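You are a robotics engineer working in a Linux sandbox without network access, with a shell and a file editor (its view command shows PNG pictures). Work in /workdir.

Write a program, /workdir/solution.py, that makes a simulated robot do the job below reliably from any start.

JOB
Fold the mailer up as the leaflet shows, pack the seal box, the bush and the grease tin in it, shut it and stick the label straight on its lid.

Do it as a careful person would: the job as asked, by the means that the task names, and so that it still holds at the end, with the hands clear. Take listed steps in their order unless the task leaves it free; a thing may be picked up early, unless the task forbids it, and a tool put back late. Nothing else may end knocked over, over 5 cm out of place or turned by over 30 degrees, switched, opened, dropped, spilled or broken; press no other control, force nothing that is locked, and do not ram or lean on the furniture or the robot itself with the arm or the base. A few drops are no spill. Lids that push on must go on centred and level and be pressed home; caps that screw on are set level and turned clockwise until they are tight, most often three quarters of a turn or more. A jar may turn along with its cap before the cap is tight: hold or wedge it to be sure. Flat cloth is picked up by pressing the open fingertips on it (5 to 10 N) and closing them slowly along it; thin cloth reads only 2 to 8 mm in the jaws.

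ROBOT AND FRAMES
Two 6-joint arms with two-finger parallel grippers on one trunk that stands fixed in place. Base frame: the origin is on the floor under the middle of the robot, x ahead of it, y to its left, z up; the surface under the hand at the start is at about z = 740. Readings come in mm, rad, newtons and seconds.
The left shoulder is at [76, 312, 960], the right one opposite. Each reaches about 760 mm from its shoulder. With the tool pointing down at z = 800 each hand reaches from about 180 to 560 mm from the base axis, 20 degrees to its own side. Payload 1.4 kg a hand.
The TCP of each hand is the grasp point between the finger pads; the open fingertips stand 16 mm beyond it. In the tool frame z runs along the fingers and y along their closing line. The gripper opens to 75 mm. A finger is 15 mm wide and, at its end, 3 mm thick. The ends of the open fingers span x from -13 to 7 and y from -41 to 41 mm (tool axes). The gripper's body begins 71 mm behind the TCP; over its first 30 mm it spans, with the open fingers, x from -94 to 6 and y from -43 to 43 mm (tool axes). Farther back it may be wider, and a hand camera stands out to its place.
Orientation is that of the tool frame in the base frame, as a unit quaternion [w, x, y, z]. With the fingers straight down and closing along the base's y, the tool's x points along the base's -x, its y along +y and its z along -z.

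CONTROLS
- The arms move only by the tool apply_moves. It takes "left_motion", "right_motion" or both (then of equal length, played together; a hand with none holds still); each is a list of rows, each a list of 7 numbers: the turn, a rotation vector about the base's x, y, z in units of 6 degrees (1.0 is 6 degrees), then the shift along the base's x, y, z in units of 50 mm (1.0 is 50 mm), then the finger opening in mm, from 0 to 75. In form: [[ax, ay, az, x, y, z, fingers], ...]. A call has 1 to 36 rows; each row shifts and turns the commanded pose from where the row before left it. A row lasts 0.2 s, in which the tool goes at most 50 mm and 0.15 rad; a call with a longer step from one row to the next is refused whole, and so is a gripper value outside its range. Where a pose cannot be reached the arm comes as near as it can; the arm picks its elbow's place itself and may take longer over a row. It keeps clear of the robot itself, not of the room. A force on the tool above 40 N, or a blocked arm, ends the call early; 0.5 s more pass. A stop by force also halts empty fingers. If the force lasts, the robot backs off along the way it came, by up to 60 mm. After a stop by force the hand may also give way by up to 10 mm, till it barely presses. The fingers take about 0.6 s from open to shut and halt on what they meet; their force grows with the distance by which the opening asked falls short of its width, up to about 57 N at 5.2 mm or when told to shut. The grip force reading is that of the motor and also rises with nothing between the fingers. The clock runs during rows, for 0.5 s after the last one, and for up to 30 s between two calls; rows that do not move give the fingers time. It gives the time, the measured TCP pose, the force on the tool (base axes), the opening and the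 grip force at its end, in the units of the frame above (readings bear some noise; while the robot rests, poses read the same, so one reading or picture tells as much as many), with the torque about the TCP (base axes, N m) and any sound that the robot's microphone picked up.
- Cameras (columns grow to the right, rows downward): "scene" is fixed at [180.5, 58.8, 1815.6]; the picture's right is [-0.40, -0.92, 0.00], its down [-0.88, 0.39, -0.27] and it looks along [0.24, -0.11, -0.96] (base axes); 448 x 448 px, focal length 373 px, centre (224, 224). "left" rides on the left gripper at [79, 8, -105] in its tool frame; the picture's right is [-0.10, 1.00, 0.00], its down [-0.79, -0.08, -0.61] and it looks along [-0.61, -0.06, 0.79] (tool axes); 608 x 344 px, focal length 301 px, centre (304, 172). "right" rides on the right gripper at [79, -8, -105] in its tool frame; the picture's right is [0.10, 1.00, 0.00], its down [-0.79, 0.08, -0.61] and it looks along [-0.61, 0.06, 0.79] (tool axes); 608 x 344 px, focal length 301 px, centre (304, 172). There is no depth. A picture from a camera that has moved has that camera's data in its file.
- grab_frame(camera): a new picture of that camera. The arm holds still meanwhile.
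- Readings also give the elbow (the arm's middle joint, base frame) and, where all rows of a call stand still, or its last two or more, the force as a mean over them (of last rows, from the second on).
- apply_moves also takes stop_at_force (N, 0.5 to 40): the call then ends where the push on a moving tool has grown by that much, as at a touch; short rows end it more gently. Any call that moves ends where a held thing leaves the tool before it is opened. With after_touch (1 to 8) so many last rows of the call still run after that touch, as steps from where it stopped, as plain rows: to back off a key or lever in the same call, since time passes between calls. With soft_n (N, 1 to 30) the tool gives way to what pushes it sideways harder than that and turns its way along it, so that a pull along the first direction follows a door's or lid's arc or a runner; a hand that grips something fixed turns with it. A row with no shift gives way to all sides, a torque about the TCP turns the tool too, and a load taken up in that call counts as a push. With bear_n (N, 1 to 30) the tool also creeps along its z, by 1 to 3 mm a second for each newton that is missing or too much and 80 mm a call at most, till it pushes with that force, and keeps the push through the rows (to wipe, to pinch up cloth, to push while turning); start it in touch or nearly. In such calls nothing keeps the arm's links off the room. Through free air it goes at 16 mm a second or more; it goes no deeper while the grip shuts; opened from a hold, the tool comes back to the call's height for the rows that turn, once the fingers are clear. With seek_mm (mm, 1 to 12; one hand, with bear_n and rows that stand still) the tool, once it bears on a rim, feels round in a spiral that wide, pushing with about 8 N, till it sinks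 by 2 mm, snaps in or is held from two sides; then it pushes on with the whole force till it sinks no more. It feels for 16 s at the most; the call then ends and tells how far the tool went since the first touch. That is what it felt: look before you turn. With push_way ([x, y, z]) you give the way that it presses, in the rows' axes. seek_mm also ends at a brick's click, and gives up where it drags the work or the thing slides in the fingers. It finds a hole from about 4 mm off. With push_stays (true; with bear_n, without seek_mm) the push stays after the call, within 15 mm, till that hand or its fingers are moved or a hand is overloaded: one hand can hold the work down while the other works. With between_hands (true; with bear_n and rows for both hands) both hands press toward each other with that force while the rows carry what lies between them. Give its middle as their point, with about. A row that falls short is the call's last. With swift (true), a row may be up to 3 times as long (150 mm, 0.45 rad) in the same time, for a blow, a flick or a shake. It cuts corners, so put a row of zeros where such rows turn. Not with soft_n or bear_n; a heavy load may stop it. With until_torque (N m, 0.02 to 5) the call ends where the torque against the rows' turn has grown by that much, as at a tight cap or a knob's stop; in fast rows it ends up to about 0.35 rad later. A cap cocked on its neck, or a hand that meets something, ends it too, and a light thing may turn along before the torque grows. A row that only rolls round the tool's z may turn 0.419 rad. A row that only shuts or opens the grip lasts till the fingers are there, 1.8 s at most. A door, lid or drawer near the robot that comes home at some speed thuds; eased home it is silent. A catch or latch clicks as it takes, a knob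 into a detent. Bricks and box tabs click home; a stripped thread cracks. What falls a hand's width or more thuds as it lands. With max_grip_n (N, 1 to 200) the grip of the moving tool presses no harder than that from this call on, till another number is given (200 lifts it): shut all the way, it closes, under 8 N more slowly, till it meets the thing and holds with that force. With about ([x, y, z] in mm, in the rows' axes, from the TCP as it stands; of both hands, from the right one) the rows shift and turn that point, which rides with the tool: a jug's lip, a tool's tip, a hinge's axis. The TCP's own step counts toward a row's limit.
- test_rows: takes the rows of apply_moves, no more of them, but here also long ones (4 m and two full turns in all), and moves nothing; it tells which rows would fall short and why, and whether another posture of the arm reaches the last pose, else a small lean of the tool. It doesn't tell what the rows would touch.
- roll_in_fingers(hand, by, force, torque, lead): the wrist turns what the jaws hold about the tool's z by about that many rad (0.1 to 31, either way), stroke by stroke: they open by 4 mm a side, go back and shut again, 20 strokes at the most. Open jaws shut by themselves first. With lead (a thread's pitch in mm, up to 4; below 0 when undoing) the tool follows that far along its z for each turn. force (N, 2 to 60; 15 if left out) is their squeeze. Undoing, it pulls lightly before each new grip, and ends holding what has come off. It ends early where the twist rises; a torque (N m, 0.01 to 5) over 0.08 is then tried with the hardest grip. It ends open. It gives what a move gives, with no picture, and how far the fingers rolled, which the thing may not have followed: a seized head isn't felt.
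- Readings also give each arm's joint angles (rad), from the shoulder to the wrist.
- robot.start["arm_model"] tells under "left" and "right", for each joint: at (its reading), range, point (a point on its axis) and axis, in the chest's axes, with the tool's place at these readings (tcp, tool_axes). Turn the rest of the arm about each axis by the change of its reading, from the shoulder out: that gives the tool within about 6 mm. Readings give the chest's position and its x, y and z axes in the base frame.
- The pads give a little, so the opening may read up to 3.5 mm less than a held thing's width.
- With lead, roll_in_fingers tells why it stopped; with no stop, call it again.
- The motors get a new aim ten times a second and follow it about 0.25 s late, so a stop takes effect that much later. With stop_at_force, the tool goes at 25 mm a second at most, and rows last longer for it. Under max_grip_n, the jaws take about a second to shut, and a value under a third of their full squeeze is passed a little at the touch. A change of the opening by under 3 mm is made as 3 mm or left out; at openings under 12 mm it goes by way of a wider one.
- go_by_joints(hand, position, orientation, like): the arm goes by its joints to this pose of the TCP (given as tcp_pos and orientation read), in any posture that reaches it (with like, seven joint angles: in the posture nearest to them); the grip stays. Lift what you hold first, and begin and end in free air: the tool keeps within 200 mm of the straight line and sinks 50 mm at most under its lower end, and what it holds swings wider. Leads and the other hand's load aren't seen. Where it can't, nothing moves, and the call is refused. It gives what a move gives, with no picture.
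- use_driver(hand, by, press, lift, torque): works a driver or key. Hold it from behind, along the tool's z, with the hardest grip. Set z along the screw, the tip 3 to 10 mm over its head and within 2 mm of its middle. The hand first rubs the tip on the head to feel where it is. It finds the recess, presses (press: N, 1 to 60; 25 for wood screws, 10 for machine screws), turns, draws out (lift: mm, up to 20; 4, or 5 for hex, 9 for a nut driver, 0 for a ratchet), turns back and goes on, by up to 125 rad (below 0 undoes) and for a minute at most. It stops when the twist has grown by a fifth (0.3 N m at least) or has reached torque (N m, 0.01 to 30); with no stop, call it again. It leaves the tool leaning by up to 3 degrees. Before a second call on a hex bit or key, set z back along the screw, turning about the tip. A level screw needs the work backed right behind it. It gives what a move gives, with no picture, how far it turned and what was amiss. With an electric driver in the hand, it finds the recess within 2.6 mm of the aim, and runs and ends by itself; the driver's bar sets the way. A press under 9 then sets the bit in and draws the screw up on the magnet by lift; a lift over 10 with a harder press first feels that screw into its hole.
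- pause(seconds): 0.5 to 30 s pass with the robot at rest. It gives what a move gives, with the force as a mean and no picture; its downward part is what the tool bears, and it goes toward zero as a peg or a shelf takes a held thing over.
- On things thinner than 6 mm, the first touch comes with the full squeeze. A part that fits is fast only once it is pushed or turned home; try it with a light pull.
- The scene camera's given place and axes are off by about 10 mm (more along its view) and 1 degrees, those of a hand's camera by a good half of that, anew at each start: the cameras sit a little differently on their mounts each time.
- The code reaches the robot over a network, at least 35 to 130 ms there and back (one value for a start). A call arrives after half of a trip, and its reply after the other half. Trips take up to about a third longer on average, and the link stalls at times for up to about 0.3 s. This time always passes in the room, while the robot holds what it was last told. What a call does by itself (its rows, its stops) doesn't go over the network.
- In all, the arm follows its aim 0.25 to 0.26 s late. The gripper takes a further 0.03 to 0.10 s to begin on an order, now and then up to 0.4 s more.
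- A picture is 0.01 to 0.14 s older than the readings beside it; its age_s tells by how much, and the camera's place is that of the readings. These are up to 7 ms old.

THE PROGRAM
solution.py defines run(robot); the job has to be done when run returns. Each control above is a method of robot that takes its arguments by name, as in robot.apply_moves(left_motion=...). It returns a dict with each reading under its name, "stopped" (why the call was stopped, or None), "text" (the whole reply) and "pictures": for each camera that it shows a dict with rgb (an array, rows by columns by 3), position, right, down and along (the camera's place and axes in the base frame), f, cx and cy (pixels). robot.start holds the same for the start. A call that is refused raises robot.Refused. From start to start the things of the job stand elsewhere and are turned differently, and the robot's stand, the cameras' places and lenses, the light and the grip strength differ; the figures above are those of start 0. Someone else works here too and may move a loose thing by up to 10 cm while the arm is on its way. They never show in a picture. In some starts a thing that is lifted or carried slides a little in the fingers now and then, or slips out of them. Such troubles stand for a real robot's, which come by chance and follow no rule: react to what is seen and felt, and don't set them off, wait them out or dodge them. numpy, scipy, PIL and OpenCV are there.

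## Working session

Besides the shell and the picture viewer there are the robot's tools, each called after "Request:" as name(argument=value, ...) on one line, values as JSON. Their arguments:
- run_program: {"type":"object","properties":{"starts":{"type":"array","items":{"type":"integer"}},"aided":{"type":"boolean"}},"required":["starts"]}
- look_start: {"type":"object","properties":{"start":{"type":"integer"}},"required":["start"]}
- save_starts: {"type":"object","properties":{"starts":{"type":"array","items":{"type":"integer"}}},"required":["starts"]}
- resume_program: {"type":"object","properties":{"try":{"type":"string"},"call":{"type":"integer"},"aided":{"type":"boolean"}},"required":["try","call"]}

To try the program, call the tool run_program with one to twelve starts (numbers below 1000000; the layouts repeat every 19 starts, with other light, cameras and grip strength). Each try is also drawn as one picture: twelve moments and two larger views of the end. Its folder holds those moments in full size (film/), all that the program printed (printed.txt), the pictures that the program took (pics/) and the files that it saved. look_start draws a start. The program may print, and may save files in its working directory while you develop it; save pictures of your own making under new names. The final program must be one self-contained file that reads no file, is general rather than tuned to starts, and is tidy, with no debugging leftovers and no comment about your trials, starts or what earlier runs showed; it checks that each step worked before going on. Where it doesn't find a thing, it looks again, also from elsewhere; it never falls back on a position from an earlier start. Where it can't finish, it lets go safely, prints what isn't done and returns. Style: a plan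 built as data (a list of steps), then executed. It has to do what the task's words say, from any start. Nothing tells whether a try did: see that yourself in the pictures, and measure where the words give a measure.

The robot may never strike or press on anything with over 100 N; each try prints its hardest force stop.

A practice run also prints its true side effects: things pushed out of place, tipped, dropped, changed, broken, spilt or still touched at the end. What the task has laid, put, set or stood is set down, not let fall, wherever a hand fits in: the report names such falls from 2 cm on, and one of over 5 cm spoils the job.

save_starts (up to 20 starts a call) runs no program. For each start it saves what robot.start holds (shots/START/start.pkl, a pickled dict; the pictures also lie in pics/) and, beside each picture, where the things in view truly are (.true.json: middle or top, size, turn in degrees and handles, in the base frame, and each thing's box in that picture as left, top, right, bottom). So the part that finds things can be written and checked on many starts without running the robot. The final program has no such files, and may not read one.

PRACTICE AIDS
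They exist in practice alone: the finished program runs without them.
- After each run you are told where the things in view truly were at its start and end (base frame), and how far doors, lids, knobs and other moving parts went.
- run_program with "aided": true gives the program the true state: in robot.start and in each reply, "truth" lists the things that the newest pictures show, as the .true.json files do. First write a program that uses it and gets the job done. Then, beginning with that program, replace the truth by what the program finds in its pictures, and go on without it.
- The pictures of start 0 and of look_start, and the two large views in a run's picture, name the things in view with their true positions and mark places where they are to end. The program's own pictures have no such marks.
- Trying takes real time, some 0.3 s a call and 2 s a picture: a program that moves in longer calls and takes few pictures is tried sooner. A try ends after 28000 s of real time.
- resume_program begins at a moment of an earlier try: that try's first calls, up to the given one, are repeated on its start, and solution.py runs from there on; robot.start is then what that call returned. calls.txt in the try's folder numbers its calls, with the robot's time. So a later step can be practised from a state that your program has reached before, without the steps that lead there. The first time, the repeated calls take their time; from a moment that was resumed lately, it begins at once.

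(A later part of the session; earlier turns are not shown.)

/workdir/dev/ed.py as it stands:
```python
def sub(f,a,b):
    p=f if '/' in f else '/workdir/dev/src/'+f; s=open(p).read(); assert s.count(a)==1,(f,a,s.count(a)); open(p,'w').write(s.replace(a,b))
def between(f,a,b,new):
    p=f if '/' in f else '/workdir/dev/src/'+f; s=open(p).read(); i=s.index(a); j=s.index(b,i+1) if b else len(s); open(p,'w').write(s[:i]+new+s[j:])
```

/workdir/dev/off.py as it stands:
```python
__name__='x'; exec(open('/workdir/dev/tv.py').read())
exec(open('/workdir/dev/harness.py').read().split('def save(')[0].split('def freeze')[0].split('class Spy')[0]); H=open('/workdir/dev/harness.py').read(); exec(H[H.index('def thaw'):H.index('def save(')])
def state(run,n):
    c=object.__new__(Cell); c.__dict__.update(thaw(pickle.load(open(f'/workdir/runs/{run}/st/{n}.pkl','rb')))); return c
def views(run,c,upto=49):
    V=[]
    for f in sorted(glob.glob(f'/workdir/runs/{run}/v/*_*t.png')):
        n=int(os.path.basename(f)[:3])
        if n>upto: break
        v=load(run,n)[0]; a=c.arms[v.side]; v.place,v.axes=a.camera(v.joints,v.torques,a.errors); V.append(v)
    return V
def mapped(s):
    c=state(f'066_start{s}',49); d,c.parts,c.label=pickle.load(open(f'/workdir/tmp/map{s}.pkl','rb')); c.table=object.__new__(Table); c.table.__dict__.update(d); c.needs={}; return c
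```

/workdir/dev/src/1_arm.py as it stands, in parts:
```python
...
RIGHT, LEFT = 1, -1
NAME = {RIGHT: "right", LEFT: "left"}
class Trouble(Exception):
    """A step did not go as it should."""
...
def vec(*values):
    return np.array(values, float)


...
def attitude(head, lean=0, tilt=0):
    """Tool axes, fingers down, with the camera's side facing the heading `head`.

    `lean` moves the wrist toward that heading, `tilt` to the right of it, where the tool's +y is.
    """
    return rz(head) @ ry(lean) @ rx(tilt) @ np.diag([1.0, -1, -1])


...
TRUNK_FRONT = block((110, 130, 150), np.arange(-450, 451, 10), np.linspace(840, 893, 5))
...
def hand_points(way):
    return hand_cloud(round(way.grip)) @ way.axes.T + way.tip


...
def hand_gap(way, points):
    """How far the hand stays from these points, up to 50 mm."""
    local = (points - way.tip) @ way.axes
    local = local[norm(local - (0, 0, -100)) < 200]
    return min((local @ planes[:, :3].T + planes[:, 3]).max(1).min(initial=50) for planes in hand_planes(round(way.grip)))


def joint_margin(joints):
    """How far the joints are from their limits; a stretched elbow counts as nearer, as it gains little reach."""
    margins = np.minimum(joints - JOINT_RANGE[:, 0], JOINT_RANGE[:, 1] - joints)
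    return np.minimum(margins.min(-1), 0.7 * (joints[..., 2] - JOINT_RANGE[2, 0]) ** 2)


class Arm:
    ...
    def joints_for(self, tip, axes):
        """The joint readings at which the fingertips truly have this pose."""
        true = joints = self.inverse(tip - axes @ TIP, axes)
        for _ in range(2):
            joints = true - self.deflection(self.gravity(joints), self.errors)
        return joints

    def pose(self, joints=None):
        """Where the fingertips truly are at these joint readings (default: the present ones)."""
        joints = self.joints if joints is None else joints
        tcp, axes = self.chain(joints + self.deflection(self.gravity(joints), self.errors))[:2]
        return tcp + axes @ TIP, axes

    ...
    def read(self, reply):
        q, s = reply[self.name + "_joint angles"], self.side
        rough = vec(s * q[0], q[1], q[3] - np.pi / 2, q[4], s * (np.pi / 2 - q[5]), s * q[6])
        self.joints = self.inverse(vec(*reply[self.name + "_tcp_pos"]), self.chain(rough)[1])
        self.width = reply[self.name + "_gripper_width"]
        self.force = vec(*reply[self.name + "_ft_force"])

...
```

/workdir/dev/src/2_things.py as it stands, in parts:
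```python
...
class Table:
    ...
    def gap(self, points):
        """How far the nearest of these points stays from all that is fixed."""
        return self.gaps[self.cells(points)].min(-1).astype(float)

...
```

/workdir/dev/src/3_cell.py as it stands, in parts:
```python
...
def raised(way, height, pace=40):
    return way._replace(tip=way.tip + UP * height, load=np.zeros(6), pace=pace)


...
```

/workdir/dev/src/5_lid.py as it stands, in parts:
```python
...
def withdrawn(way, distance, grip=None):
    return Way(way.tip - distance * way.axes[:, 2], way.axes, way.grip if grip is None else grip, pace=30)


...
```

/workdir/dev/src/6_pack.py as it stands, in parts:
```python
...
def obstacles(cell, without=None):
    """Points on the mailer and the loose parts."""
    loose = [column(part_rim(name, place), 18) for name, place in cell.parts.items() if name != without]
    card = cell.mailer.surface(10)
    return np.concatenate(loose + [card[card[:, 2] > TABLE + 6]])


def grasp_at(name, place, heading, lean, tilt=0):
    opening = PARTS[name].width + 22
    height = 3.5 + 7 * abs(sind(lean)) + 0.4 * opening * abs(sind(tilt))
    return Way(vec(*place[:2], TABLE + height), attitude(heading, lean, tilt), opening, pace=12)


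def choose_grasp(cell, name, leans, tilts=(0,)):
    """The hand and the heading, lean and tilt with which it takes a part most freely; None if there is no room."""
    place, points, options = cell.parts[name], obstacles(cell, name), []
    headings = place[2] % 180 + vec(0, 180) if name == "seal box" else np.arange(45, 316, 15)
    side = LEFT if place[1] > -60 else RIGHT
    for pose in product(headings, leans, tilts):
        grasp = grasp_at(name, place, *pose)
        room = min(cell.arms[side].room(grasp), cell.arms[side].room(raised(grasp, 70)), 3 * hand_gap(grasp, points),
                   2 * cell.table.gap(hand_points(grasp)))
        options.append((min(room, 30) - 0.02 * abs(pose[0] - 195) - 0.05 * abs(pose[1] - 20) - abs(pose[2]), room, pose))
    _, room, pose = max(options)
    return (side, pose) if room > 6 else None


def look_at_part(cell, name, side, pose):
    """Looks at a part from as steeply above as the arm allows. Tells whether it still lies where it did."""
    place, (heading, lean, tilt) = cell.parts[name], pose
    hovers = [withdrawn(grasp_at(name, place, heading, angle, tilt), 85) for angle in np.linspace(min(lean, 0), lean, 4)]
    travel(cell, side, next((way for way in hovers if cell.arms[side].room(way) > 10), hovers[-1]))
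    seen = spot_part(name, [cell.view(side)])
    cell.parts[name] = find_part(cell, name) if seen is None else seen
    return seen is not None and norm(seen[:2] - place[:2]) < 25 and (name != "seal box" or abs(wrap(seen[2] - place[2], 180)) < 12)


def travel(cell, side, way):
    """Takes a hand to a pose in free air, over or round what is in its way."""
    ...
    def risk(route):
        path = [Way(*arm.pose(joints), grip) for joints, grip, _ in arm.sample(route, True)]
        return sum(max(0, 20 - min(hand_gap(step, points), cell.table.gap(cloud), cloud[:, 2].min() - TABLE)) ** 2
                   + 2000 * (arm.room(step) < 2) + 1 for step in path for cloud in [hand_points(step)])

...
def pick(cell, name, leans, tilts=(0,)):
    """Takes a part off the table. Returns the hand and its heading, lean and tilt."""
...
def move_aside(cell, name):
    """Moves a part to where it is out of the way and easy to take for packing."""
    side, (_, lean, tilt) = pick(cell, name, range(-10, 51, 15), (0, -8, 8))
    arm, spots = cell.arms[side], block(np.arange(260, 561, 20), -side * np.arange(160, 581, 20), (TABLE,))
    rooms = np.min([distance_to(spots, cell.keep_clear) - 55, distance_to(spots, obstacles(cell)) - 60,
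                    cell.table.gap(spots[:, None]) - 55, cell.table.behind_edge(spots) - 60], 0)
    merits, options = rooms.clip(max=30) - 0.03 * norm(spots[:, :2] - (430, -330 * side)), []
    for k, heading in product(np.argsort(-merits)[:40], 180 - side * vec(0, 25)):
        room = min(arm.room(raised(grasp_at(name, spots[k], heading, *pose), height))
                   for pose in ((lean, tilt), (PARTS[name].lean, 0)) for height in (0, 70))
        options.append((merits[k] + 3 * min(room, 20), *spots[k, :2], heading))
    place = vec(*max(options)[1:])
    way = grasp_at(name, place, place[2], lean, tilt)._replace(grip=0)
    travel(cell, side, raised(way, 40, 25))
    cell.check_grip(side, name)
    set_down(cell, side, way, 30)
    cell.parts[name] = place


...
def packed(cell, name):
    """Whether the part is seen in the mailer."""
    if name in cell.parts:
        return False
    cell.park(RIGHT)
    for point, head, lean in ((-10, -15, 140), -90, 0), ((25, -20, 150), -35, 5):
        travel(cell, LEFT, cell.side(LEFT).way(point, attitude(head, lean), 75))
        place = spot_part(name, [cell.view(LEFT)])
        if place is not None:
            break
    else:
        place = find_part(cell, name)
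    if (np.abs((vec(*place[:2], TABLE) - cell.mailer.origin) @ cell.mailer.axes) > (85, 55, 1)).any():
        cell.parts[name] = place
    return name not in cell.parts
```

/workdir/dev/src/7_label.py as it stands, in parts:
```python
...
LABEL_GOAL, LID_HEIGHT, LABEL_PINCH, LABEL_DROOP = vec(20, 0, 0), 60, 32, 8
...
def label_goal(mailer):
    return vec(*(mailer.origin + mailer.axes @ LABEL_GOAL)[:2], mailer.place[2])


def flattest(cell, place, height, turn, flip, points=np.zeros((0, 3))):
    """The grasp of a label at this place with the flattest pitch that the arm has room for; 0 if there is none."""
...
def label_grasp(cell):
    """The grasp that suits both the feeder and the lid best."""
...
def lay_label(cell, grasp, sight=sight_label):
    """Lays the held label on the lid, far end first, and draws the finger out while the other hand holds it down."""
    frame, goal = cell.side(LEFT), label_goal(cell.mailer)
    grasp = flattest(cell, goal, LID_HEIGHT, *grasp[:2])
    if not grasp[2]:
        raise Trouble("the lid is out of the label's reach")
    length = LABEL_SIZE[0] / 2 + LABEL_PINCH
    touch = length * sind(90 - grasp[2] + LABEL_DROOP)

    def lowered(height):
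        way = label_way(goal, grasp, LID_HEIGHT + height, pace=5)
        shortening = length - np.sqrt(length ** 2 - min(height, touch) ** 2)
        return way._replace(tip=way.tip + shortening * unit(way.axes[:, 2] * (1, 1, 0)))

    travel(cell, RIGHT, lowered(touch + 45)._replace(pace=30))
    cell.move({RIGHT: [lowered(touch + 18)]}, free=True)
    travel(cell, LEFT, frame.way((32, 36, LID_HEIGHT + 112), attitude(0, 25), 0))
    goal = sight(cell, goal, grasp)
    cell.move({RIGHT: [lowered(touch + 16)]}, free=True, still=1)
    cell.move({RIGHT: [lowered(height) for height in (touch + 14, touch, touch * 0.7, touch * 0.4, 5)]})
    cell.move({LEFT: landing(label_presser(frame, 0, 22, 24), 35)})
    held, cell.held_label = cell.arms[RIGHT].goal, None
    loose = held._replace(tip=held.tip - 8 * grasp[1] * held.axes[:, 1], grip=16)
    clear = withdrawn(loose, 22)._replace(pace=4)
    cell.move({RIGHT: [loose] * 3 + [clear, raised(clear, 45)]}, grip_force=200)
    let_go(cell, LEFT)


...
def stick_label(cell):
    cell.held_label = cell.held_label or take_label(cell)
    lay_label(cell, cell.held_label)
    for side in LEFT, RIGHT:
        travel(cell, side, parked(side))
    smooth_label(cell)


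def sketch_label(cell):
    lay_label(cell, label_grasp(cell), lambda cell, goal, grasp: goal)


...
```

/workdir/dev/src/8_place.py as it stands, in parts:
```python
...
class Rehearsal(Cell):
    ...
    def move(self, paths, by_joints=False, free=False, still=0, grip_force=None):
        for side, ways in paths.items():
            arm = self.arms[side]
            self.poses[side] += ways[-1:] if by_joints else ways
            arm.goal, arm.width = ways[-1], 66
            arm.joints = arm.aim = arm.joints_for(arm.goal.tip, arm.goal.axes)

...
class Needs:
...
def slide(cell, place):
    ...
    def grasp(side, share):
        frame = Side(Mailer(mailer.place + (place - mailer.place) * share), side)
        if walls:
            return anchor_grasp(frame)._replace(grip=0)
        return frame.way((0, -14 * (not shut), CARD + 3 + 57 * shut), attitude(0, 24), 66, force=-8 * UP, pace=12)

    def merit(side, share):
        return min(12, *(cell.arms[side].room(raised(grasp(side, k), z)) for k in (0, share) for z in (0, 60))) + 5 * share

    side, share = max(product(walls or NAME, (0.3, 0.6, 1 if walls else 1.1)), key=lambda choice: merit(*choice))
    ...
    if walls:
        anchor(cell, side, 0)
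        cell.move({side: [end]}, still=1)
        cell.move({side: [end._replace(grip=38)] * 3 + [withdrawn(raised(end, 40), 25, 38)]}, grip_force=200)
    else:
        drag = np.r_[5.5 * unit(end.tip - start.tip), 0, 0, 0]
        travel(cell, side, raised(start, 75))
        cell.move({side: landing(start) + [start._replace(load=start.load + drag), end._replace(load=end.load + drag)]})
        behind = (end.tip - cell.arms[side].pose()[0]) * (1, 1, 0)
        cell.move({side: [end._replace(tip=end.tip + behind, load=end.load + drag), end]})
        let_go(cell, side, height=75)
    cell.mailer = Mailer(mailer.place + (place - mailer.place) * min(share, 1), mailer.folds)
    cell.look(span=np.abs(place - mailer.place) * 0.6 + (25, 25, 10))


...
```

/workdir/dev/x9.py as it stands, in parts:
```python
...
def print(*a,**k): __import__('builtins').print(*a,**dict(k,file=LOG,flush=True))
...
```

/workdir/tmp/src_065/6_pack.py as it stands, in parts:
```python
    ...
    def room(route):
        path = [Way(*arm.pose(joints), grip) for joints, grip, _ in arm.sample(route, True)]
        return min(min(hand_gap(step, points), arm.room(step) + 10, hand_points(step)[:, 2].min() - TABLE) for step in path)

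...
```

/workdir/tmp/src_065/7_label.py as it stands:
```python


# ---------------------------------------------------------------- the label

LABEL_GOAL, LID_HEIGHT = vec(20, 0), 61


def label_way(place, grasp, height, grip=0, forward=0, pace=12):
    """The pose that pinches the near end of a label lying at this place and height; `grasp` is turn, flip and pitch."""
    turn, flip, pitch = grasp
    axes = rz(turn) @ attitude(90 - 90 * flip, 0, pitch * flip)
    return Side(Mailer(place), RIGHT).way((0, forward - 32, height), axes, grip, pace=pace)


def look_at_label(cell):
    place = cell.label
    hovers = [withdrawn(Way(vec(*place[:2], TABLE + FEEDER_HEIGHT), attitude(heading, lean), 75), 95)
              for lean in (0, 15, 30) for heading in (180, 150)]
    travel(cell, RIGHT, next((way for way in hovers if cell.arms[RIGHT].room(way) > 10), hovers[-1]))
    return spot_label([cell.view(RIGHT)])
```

```bash
cd /workdir; python3 - <<'E'
exec(open('dev/ed.py').read())
sub('8_place.py',"""        return min(12, *(cell.arms[side].room(raised(grasp(side, k), z)) for k in (0, share) for z in (0, 60))) + 5 * share
""","""        room = min(cell.arms[side].room(raised(grasp(side, k), z)) for k in (0, share + 0.1) for z in (0, 75))
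        return min(room, 12) + 0.03 * room + 5 * share
""")
sub('8_place.py',"""        behind = (end.tip - cell.arms[side].pose()[0]) * (1, 1, 0)
        cell.move({side: [end._replace(tip=end.tip + behind, load=end.load + drag), end]})
""","""        further = end._replace(tip=end.tip + (end.tip - cell.arms[side].pose()[0]) * (1, 1, 0), load=end.load + drag)
        cell.move({side: [further] * (cell.arms[side].room(further) > 2) + [end]})
""")
sub('8_place.py',"[further] * (cell.arms[side].room(further) > 2) + [end]","[further, end] if cell.arms[side].room(further) > 2 else [end]")
sub('6_pack.py',"+ 2000 * (arm.room(step) < 2)","+ 1e5 * (arm.room(step) < 1)")
E
dev/mk.sh dev/x9.py; mkdir -p tmp/dry; time (seq 0 18 | FAST=1 xargs -P2 -I{} sh -c 'python3 dev/fake.py {} > tmp/dry/{}.txt 2>&1'); for i in $(seq 0 18); do echo "$i slides $(grep -c ' slide ' tmp/dry/$i.txt) aside $(grep -c ' aside ' tmp/dry/$i.txt) $(grep '==' tmp/dry/$i.txt | tail -1) minroom $(grep ' go ' tmp/dry/$i.txt | python3 -c "
import sys,re
print([max(eval(l[l.rindex('['):])) for l in sys.stdin])")"; grep -v -e '==' -e ' go ' -e ' slide \[' -e ' aside ' -e '^--' -e 'dry ok' tmp/dry/$i.txt | cut -c1-200; done
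```

```text
0 slides 4 aside 3 == call 514 t=995 stick the label on ok minroom [25, 30, 30, 40, 28, 35, 37, 37, 32, 29, 38, 53, 65, 73, 61, 75, 40, 20, 27, 40, 27]
1 slides 3 aside 2 == call 500 t=963 stick the label on ok minroom [55, 28, 17, 27, 20, 21, 54, 17, 29, 30, 25, 54, 55, 55, 53, 55, 25, 56, 40, 29, 32]
2 slides 5 aside 2 == call 511 t=987 stick the label on ok minroom [15, 17, 28, 28, 32, 30, 30, 25, 21, 20, 29, 43, 43, 40, 33, 40, 30, 53, 37, 23, 25]
3 slides 3 aside 1 == call 489 t=948 stick the label on ok minroom [50, 36, 22, 41, 20, 26, 46, 27, 25, 25, 25, 52, 52, 50, 46, 55, 25, 56, 40, 29, 32]
4 slides 1 aside 1 == call 281 t=526 pack the seal box FAILED minroom [19, 16, 32, 32, 37, 32, 23, 33, 29, 40, 40, 40, 40, 40, 40]
   raised in ['pick:1565', 'move_aside:1615', 'move_aside:2222', 'make_room:1962', 'make_room:2218', 'attempt:2046']
bend the back wall up: there is no room to take the seal box
   raised in ['pick:1565', 'move_aside:1615', 'move_aside:2222', 'make_room:1962', 'make_room:2218', 'attempt:2046']
lift the back wall: there is no room to take the seal box
   raised in ['pick:1565', 'move_aside:1615', 'move_aside:2222', 'pack:1635', 'attempt:2046', 'attempt:2215']
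pack the seal box: there is no room to take the seal box
   raised in ['pick:1565', 'move_aside:1615', 'move_aside:2222', 'pack:1635', 'attempt:2046', 'attempt:2215']
pack the seal box: there is no room to take the seal box
   raised in ['pick:1565', 'move_aside:1615', 'move_aside:2222', 'pack:1635', 'attempt:2046', 'attempt:2215']
pack the seal box: there is no room to take the seal box
   raised in ['pick:1565', 'move_aside:1615', 'move_aside:2222', 'pack:1635', 'attempt:2046', 'attempt:2215']
pack the seal box: there is no room to take the seal box
   raised in ['carry_out:2065', 'run:2075', 'run:2233', 'run:2178', '<module>:32']
Stopped: four tries to pack the seal box have failed. Not done: pack the seal box; pack the grease tin; pack the bush; fold the right lid wing in; fold the left lid wing in; fold the tuck flap in; shu
5 slides 2 aside 1 == call 480 t=928 stick the label on ok minroom [22, 36, 24, 23, 43, 43, 26, 28, 28, 37, 26, 54, 66, 68, 68, 68, 46, 52, 32, 21, 15]
6 slides 3 aside 2 == call 354 t=682 pack the bush FAILED minroom [20, 25, 26, 30, 24, 30, 27, 32, 35, 16, 43, 36, 64, 93, 73, 81, 81, 81, 81]
   raised in ['pick:1565', 'move_aside:1615', 'move_aside:2222', 'pack:1635', 'attempt:2046', 'attempt:2215']
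pack the bush: there is no room to take the bush
   raised in ['pick:1565', 'move_aside:1615', 'move_aside:2222', 'pack:1635', 'attempt:2046', 'attempt:2215']
pack the bush: there is no room to take the bush
   raised in ['pick:1565', 'move_aside:1615', 'move_aside:2222', 'pack:1635', 'attempt:2046', 'attempt:2215']
pack the bush: there is no room to take the bush
   raised in ['pick:1565', 'move_aside:1615', 'move_aside:2222', 'pack:1635', 'attempt:2046', 'attempt:2215']
pack the bush: there is no room to take the bush
   raised in ['carry_out:2065', 'run:2075', 'run:2233', 'run:2178', '<module>:32']
Stopped: four tries to pack the bush have failed. Not done: pack the bush; fold the right lid wing in; fold the left lid wing in; fold the tuck flap in; shut the lid; stick the label on.
7 slides 6 aside 2 == call 518 t=1011 stick the label on ok minroom [40, 24, 30, 30, 30, 25, 25, 30, 20, 21, 23, 14, 49, 49, 46, 49, 23, 40, 30, 34, 30]
8 slides 4 aside 1 == call 495 t=967 stick the label on ok minroom [18, 18, 18, 36, 28, 15, 46, 32, 24, 25, 25, 37, 61, 50, 46, 55, 25, 33, 33, 25, 40]
9 slides 3 aside 1 == call 489 t=949 stick the label on ok minroom [54, 35, 38, 40, 20, 29, 46, 32, 32, 30, 24, 54, 66, 83, 82, 70, 42, 52, 33, 29, 38]
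10 slides 4 aside 1 == call 495 t=968 stick the label on ok minroom [39, 40, 18, 26, 26, 36, 36, 39, 26, 25, 27, 52, 67, 70, 70, 70, 26, 52, 25, 38, 24]
11 slides 3 aside 1 == call 486 t=952 stick the label on ok minroom [30, 30, 30, 32, 39, 30, 25, 38, 23, 28, 22, 51, 66, 84, 82, 74, 24, 52, 23, 36, 24]
12 slides 3 aside 2 == call 499 t=963 stick the label on ok minroom [46, 37, 34, 34, 28, 26, 51, 28, 29, 29, 25, 54, 66, 62, 53, 65, 25, 56, 40, 29, 32]
13 slides 5 aside 3 == call 522 t=1014 stick the label on ok minroom [5, 6, 26, 30, 25, 30, 30, 30, 17, 21, 29, 54, 65, 84, 73, 77, 34, 51, 27, 42, 30]
14 slides 2 aside 3 == call 502 t=971 stick the label on ok minroom [35, 29, 44, 33, 28, 33, 19, 36, 27, 26, 26, 54, 66, 85, 87, 73, 50, 51, 29, 30, 26]
15 slides 5 aside 3 == call 341 t=659 roll the left inner wall in ok minroom [40, 32, 35, 35, 28, 35, 49, 43, 28, 20, 38, 34, 48, 91]
   raised in ['move:869', 'travel:1545', 'packed:1645', 'attempt:2052']
Stopped: the left hand cannot reach there. Not done: pack the seal box; pack the grease tin; pack the bush; fold the right lid wing in; fold the left lid wing in; fold the tuck flap in; shut the lid; 
16 slides 0 aside 0  minroom []
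   raised in ['lay_label:1753', 'sketch_label:1795', '__init__:1854', 'rehearse:1886', 'rehearse:2229', 'run:2074']
Stopped: the lid is out of the label's reach. Not done: bend the back wall up; lift the back wall; crease the back wall; bend the front wall up; crease the front wall; fold the right back ear in; fold
17 slides 5 aside 3 == call 522 t=1014 stick the label on ok minroom [31, 30, 27, 28, 25, 40, 43, 42, 28, 23, 47, 52, 67, 81, 82, 71, 26, 52, 25, 38, 24]
18 slides 4 aside 3 == call 517 t=1002 stick the label on ok minroom [50, 29, 30, 32, 28, 20, 35, 34, 18, 24, 62, 23, 62, 99, 80, 83, 25, 52, 27, 36, 40]
real	3m2.146s
user	5m18.806s
sys	0m28.820s
```

```bash
cd /workdir; cat > tmp/t.py <<'E'
exec(open('/workdir/dev/off.py').read())
for s,name in ((4,'seal box'),(6,'bush'),(16,'grease tin'),(4,'grease tin')):
    c=mapped(s); print(s,name,c.parts[name],c.mailer.place)
    place,points,out=c.parts[name],obstacles(c,name),[]
    H=place[2]%180+vec(0,180) if name=='seal box' else np.arange(0,360,15)
    for side in NAME:
      for pose in product(H,range(-55,66,10),(0,-8,8,-16,16,-25,25)):
        g=grasp_at(name,place,*pose); a=c.arms[side]
        r=[100*joint_margin(a.joints_for(g.tip,g.axes)),hand_gap(g,TRUNK_FRONT),a.room(raised(g,70)),a.room(raised(g,35)),3*hand_gap(g,points),2*c.table.gap(hand_points(g))]
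        out.append((round(min(r[:2]+r[3:])),side,[int(x) for x in pose],[int(x) for x in r]))
    for t in (0,8,16,25):
        for o in sorted([o for o in out if abs(o[2][2])==t],reverse=True)[:3]: print('  ',o)
E
python3 tmp/t.py; grep -e slide -e aside tmp/dry/15.txt
```

```text
4 seal box [623.  302.   95.9] [437.3  66.9 -78. ]
   (-3, 1, [275, 45, 0], [-3, 50, -3, -3, 150, 198])
   (-3, 1, [275, 35, 0], [-3, 50, -3, -3, 150, 198])
   (-3, 1, [275, 25, 0], [-3, 50, -3, -3, 150, 198])
   (6, -1, [95, 35, -8], [10, 50, 0, 6, 110, 198])
   (6, -1, [95, 25, -8], [10, 50, 0, 6, 150, 198])
   (5, -1, [275, -5, 8], [9, 50, 0, 5, 100, 198])
   (45, -1, [95, 45, -16], [47, 50, 38, 44, 71, 198])
   (45, -1, [95, 35, -16], [48, 50, 37, 44, 115, 198])
   (43, -1, [95, 25, -16], [47, 50, 35, 42, 150, 198])
   (50, -1, [275, 45, 25], [54, 50, 49, 50, 150, 198])
   (50, -1, [275, 35, 25], [52, 50, 50, 50, 150, 198])
   (50, -1, [275, 25, 25], [51, 50, 50, 50, 150, 198])
6 bush [182.  313.8  90. ] [247.  -87.1 -58.6]
   (36, -1, [210, -55, 0], [45, 37, 18, 36, 140, 110])
   (35, -1, [195, -55, 0], [42, 46, 22, 35, 111, 130])
   (35, -1, [180, -45, 0], [59, 36, 30, 49, 34, 90])
   (38, -1, [195, -45, -8], [57, 37, 21, 42, 77, 90])
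   (35, -1, [210, -55, -8], [42, 47, 16, 34, 113, 130])
   (35, -1, [195, -55, 8], [42, 40, 20, 35, 131, 120])
   (38, -1, [195, -45, -16], [54, 38, 19, 40, 51, 100])
   (33, -1, [210, -45, -16], [54, 41, 14, 32, 124, 100])
   (32, -1, [210, -55, -16], [38, 50, 14, 31, 95, 140])
   (36, -1, [165, -45, 25], [49, 35, 20, 39, 38, 100])
   (34, -1, [210, -45, -25], [48, 48, 16, 34, 77, 120])
   (30, -1, [180, -55, 25], [37, 36, 21, 29, 130, 110])
16 grease tin [618.1 155.7 153.4] [ 363.5 -151.1  -95.7]
   (50, -1, [195, 35, 0], [55, 50, 45, 50, 66, 110])
   (50, -1, [180, 35, 0], [67, 50, 50, 50, 67, 114])
   (50, -1, [165, 65, 0], [71, 50, 50, 50, 54, 178])
   (50, -1, [225, 65, 8], [54, 50, 50, 50, 80, 130])
   (50, -1, [225, 55, 8], [70, 50, 50, 50, 83, 134])
   (50, -1, [225, 45, 8], [63, 50, 50, 50, 88, 130])
   (50, -1, [240, 55, 16], [62, 50, 50, 50, 92, 126])
   (50, -1, [240, 45, 16], [62, 50, 50, 50, 118, 124])
   (50, -1, [240, 35, 16], [53, 50, 43, 49, 140, 124])
   (50, -1, [255, 55, 25], [55, 50, 50, 50, 68, 120])
   (50, -1, [255, 45, 25], [64, 50, 50, 50, 84, 120])
   (50, -1, [255, 35, 25], [65, 50, 50, 50, 92, 128])
4 grease tin [594.7 400.5 122.3] [437.3  66.9 -78. ]
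   (50, -1, [240, 35, 0], [61, 50, 50, 50, 53, 198])
   (50, -1, [210, 25, 0], [55, 50, 43, 50, 49, 198])
   (50, -1, [195, 45, 0], [122, 50, 50, 50, 67, 198])
   (50, -1, [255, 45, 8], [85, 50, 50, 50, 59, 198])
   (50, -1, [255, 35, 8], [69, 50, 50, 50, 71, 198])
   (50, -1, [240, 45, 8], [101, 50, 50, 50, 57, 198])
   (50, -1, [285, 5, 16], [49, 50, 49, 49, 105, 198])
   (50, -1, [285, -5, 16], [50, 50, 50, 50, 105, 198])
   (50, -1, [285, -15, 16], [51, 50, 50, 50, 107, 198])
   (50, -1, [285, 45, 25], [56, 50, 50, 50, 62, 198])
   (50, -1, [285, 35, 25], [55, 50, 50, 50, 77, 198])
   (50, -1, [285, 25, 25], [54, 50, 50, 50, 80, 198])
   60 aside seal box [256. 249. 165.] [400. 440. 205.]
   71 aside grease tin [504. 176.  29.] [540. 420. 205.]
   82 aside bush [ 334.  325. -108.] [500. 540. 205.]
   93 slide [ 341.    0. -103.] [318.   5. -96.]
   118 slide [318.   5. -96.] [402. 140. -90.]
   177 slide [402. 140. -90.] [438.  80. -78.]
   211 slide [438.  80. -78.] [ 390.   95. -108.]
   274 slide [ 390.   95. -108.] [438.  20. -96.]
```

```bash
cd /workdir; python3 - <<'E'
exec(open('dev/ed.py').read())
sub('6_pack.py',"cell.arms[side].room(raised(grasp, 70)), 3 *","cell.arms[side].room(raised(grasp, 45)), 3 *")
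sub('6_pack.py',"""    hovers = [withdrawn(grasp_at(name, place, heading, angle, tilt), 85) for angle in np.linspace(min(lean, 0), lean, 4)]
    travel(cell, side, next((way for way in hovers if cell.arms[side].room(way) > 10), hovers[-1]))
""","""    hovers = [withdrawn(grasp_at(name, place, heading, angle, slant), 85)
              for slant in (tilt, 2 * tilt) for angle in np.linspace(min(lean, 0), lean, 4)]
    travel(cell, side, max(hovers, key=lambda way: min(cell.arms[side].room(way), 10)))
""")
sub('6_pack.py',"pick(cell, name, range(-10, 51, 15), (0, -8, 8))","pick(cell, name, range(-55, 51, 15), (0, -7, 7, -11, 11))")
sub('6_pack.py',"np.argsort(-merits)[:40]","np.argsort(-merits)[:120]")
sub('6_pack.py',"for height in (0, 70))","for height in (0, 60))")
sub('6_pack.py',"""    for point, head, lean in ((-10, -15, 140), -90, 0), ((25, -20, 150), -35, 5):
        travel(cell, LEFT, cell.side(LEFT).way(point, attitude(head, lean), 75))
""","""    ways = [cell.side(LEFT).way(point, attitude(head, lean), 75)
            for lean in (0, 12, 24) for point, head in (((-10, -15, 140), -90), ((20, -15, 150), -35))]
    for way in [way for way in ways if cell.arms[LEFT].room(way) > 8][:3]:
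        travel(cell, LEFT, way)
""")
sub('7_label.py',"""    grasp = flattest(cell, goal, LID_HEIGHT, *grasp[:2])
    if not grasp[2]:
        raise Trouble("the lid is out of the label's reach")
""","")
sub('7_label.py',"""    lay_label(cell, cell.held_label)
""","""    grasp = flattest(cell, label_goal(cell.mailer), LID_HEIGHT, *cell.held_label[:2])
    if not grasp[2]:
        raise Trouble("the lid is out of the label's reach")
    lay_label(cell, grasp)
""")
sub('7_label.py',"lay_label(cell, label_grasp(cell), lambda","lay_label(cell, (*label_grasp(cell)[:2], 64), lambda")
E
dev/mk.sh dev/x9.py; cat > dev/dryall.sh <<'E'
#!/bin/bash
cd /workdir; echo "$@" | tr ' ' '\n' | xargs -P2 -I{} sh -c 'python3 dev/fake.py {} > tmp/dry/{}.txt 2>&1'
for i in "$@"; do echo "$i slides $(grep -c ' slide \[' tmp/dry/$i.txt) aside $(grep -c ' aside ' tmp/dry/$i.txt) $(grep '==' tmp/dry/$i.txt | tail -1) rooms $(grep ' go [(]' tmp/dry/$i.txt | python3 -c "
import sys,re
print(*[max(eval(l[l.rindex('['):])) for l in sys.stdin])")"; grep -v -e '==' -e ' go (' -e ' slide \[' -e ' aside ' -e '^--' -e 'dry ok' tmp/dry/$i.txt | cut -c1-${W:-200} | head -${N:-6}; done
E
chmod +x dev/dryall.sh; FAST=1 dev/dryall.sh 4 6 15 16; time N=80 dev/dryall.sh 9
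```

```text
4 slides 2 aside 2 == call 490 t=950 stick the label on ok rooms 34 47 19 16 32 32 37 32 23 33 29 40 40 40 40 40 40 40 34 27 30
6 slides 3 aside 3 == call 509 t=988 stick the label on ok rooms 20 25 26 30 24 30 27 32 35 16 43 36 64 93 73 81 28 36 18 27 44
15 slides 5 aside 3 == call 523 t=1021 stick the label on ok rooms 40 32 35 35 28 35 49 43 28 20 38 29 32 81 96 69 30 52 34 22 25
16 slides 2 aside 2 == call 490 t=953 stick the label on ok rooms 25 21 42 36 28 20 42 34 18 23 25 55 66 80 57 75 20 40 20 31 30
9 slides 2 aside 1 == call 481 t=933 stick the label on ok rooms 54 35 38 40 20 29 46 32 26 43 30 54 66 68 68 66 52 45 32 34 19
   traced2:2198/lift_back_wall:1109 {'l finger llw': (-2, '3/23')}
   traced2:2198/crease_back_wall:1168 {'l body llw': (5, '22/22')}
   traced2:2198/crease_back_wall:1169 {'l body llw': (-1, '4/16'), 'l finger llw': (-8, '6/16')}
   traced2:2198/crease_back_wall:1173 {'l finger llw': (-6, '13/17')}
   traced2:2198/hold:1061 {'l body tf': (2, '18/18')}
   traced2:2198/let_go:1065 {'l body tf': (2, '8/10')}
   traced2:2198/sweep:1132 {'r finger rbe': (-3, '2/4')}
   traced2:2198/sweep:1132 {'r body rlw': (-4, '2/2'), 'r finger rlw': (-3, '2/2')}
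   traced2:2198/dwell:1144 {'r finger rlw': (-3, '1/1'), 'r body rlw': (-4, '1/1')}
   traced2:2198/crease_ear:1224 {'r finger rlw': (-1, '1/15'), 'r body rlw': (-3, '1/15')}
   traced2:2198/sweep:1132 {'r finger rfe': (-3, '2/3')}
   traced2:2198/crease_ear:1224 {'r finger fw': (-2, '1/10')}
   traced2:2198/hold:1061 {'r body rbe': (3, '18/18')}
   traced2:2198/sweep:1132 {'l finger lbe': (-3, '2/4')}
   traced2:2198/let_go:1065 {'r body rbe': (3, '7/9')}
   traced2:2198/slide:1945 {'r finger rbe': (-5, '14/21'), 'r finger rfe': (-8, '15/21')}
   traced2:2198/slide:1947 {'r body rlw': (-4, '5/10'), 'r finger rlw': (-8, '5/10')}
   traced2:2198/hold:1061 {'r body rbe': (3, '18/18')}
   traced2:2198/sweep:1132 {'l finger lfe': (-3, '1/3')}
   traced2:2198/let_go:1065 {'r body rbe': (3, '7/9')}
   traced2:2198/raise_side:1312 {'l finger fw': (-4, '5/13')}
   traced2:2198/free_front_wall:1249 {'l finger fw': (-3, '4/10')}
   traced2:2198/sweep:1132 {'r finger riw': (-2, '2/5')}
   traced2:2198/latch_side:1345 {'r finger rfe': (-3, '2/2')}
   traced2:2198/latch_side:1349 {'r finger row': (-1, '1/1')}
   traced2:2198/latch_side:1348 {'r finger rfe': (-2, '8/8')}
   traced2:2198/latch_side:1349 {'r finger rfe': (-1, '1/6')}
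   traced2:2198/latch_side:1345 {'r finger rfe': (-3, '2/2')}
   traced2:2198/latch_side:1348 {'r finger rfe': (-3, '1/8')}
   traced2:2198/latch_side:1349 {'r finger rfe': (-1, '1/6'), 'r finger row': (-1, '6/6')}
   traced2:2198/latch_side:1348 {'r finger rfe': (-2, '8/8')}
   traced2:2198/latch_side:1349 {'r finger rfe': (-1, '1/6')}
   traced2:2198/latch_side:1345 {'r finger rfe': (-3, '2/2')}
   traced2:2198/latch_side:1348 {'r finger rfe': (-3, '1/8')}
   traced2:2198/latch_side:1349 {'r finger rfe': (-1, '1/6'), 'r finger row': (-1, '6/6')}
   traced2:2198/latch_side:1348 {'r finger rfe': (-2, '8/8')}
   traced2:2198/latch_side:1349 {'r finger rfe': (-1, '1/6')}
   traced2:2198/clear_wing:1296 {'l finger llw': (-1, '15/20')}
   traced2:2198/raise_side:1310 {'r finger fw': (-3, '1/5')}
   traced2:2198/raise_side:1312 {'r finger fw': (-3, '4/10')}
   traced2:2198/sweep:1132 {'l finger liw': (-2, '2/5')}
   traced2:2198/latch_side:1345 {'l finger lfe': (-3, '2/2')}
   traced2:2198/latch_side:1349 {'l finger low': (-2, '1/1')}
   traced2:2198/latch_side:1345 {'l finger lfe': (-3, '2/2')}
   traced2:2198/latch_side:1348 {'l finger lfe': (-3, '8/8')}
   traced2:2198/latch_side:1349 {'l finger lfe': (-1, '1/6')}
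   traced2:2198/latch_side:1345 {'l finger lfe': (-3, '2/2')}
   traced2:2198/latch_side:1348 {'l finger lfe': (-3, '8/8')}
   traced2:2198/latch_side:1349 {'l finger lfe': (-1, '1/6'), 'l finger low': (-2, '6/6')}
   traced2:2198/latch_side:1345 {'l finger lfe': (-3, '2/2')}
   traced2:2198/latch_side:1348 {'l finger lfe': (-3, '8/8')}
   traced2:2198/latch_side:1349 {'l finger lfe': (-1, '1/6')}
   traced2:2198/latch_side:1345 {'l finger lfe': (-3, '2/2')}
   traced2:2198/latch_side:1348 {'l finger lfe': (-3, '8/8')}
   traced2:2198/latch_side:1349 {'l finger lfe': (-1, '1/6'), 'l finger low': (-2, '6/6')}
   traced2:2198/latch_side:1345 {'l finger lfe': (-3, '2/2')}
   traced2:2198/latch_side:1348 {'l finger lfe': (-3, '8/8')}
   traced2:2198/latch_side:1349 {'l finger lfe': (-1, '1/6')}
   traced2:2198/anchor:1381 {'l finger low': (-3, '1/1')}
   traced2:2198/anchor:1382 {'l finger low': (-3, '6/6')}
   traced2:2198/follow:1361 {'r finger rlw': (-3, '1/4')}
   traced2:2198/follow:1361 {'r finger tf': (-2, '1/1')}
   traced2:2198/follow:1361 {'r finger tf': (-2, '1/1')}
   traced2:2198/dwell:1144 {'r finger tf': (-2, '1/1')}
   traced2:2198/crease_wing:1431 {'r finger tf': (-2, '1/10')}
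   traced2:2198/crease_wing:1433 {'l finger low': (-3, '6/11')}
   traced2:2198/anchor:1381 {'r finger row': (-4, '1/1')}
   traced2:2198/anchor:1382 {'r finger row': (-4, '1/6')}
   traced2:2198/follow:1361 {'l finger llw': (-4, '1/4')}
   traced2:2198/follow:1361 {'l finger tf': (-1, '1/1')}
   traced2:2198/follow:1361 {'l finger tf': (-2, '1/1')}
   traced2:2198/dwell:1144 {'l finger tf': (-2, '1/1')}
   traced2:2198/crease_wing:1431 {'l finger tf': (-2, '1/10')}
   traced2:2198/crease_wing:1433 {'r finger row': (-4, '1/11')}
   traced2:2198/anchor:1381 {'l finger low': (-3, '1/1')}
   traced2:2198/anchor:1382 {'l finger low': (-3, '6/6')}
   traced2:2198/follow:1361 {'r finger tf': (-5, '1/4')}
   traced2:2198/follow:1361 {'r finger tf': (-6, '2/2'), 'r body rlw': (2, '2/2')}
   traced2:2198/follow:1361 {'r finger l': (-9, '2/2'), 'r body rlw': (-21, '2/2')}
   traced2:2198/follow:1361 {'r finger l': (-9, '1/1'), 'r body rlw': (-21, '1/1')}
real	1m4.489s
user	1m2.759s
sys	0m1.890s
```

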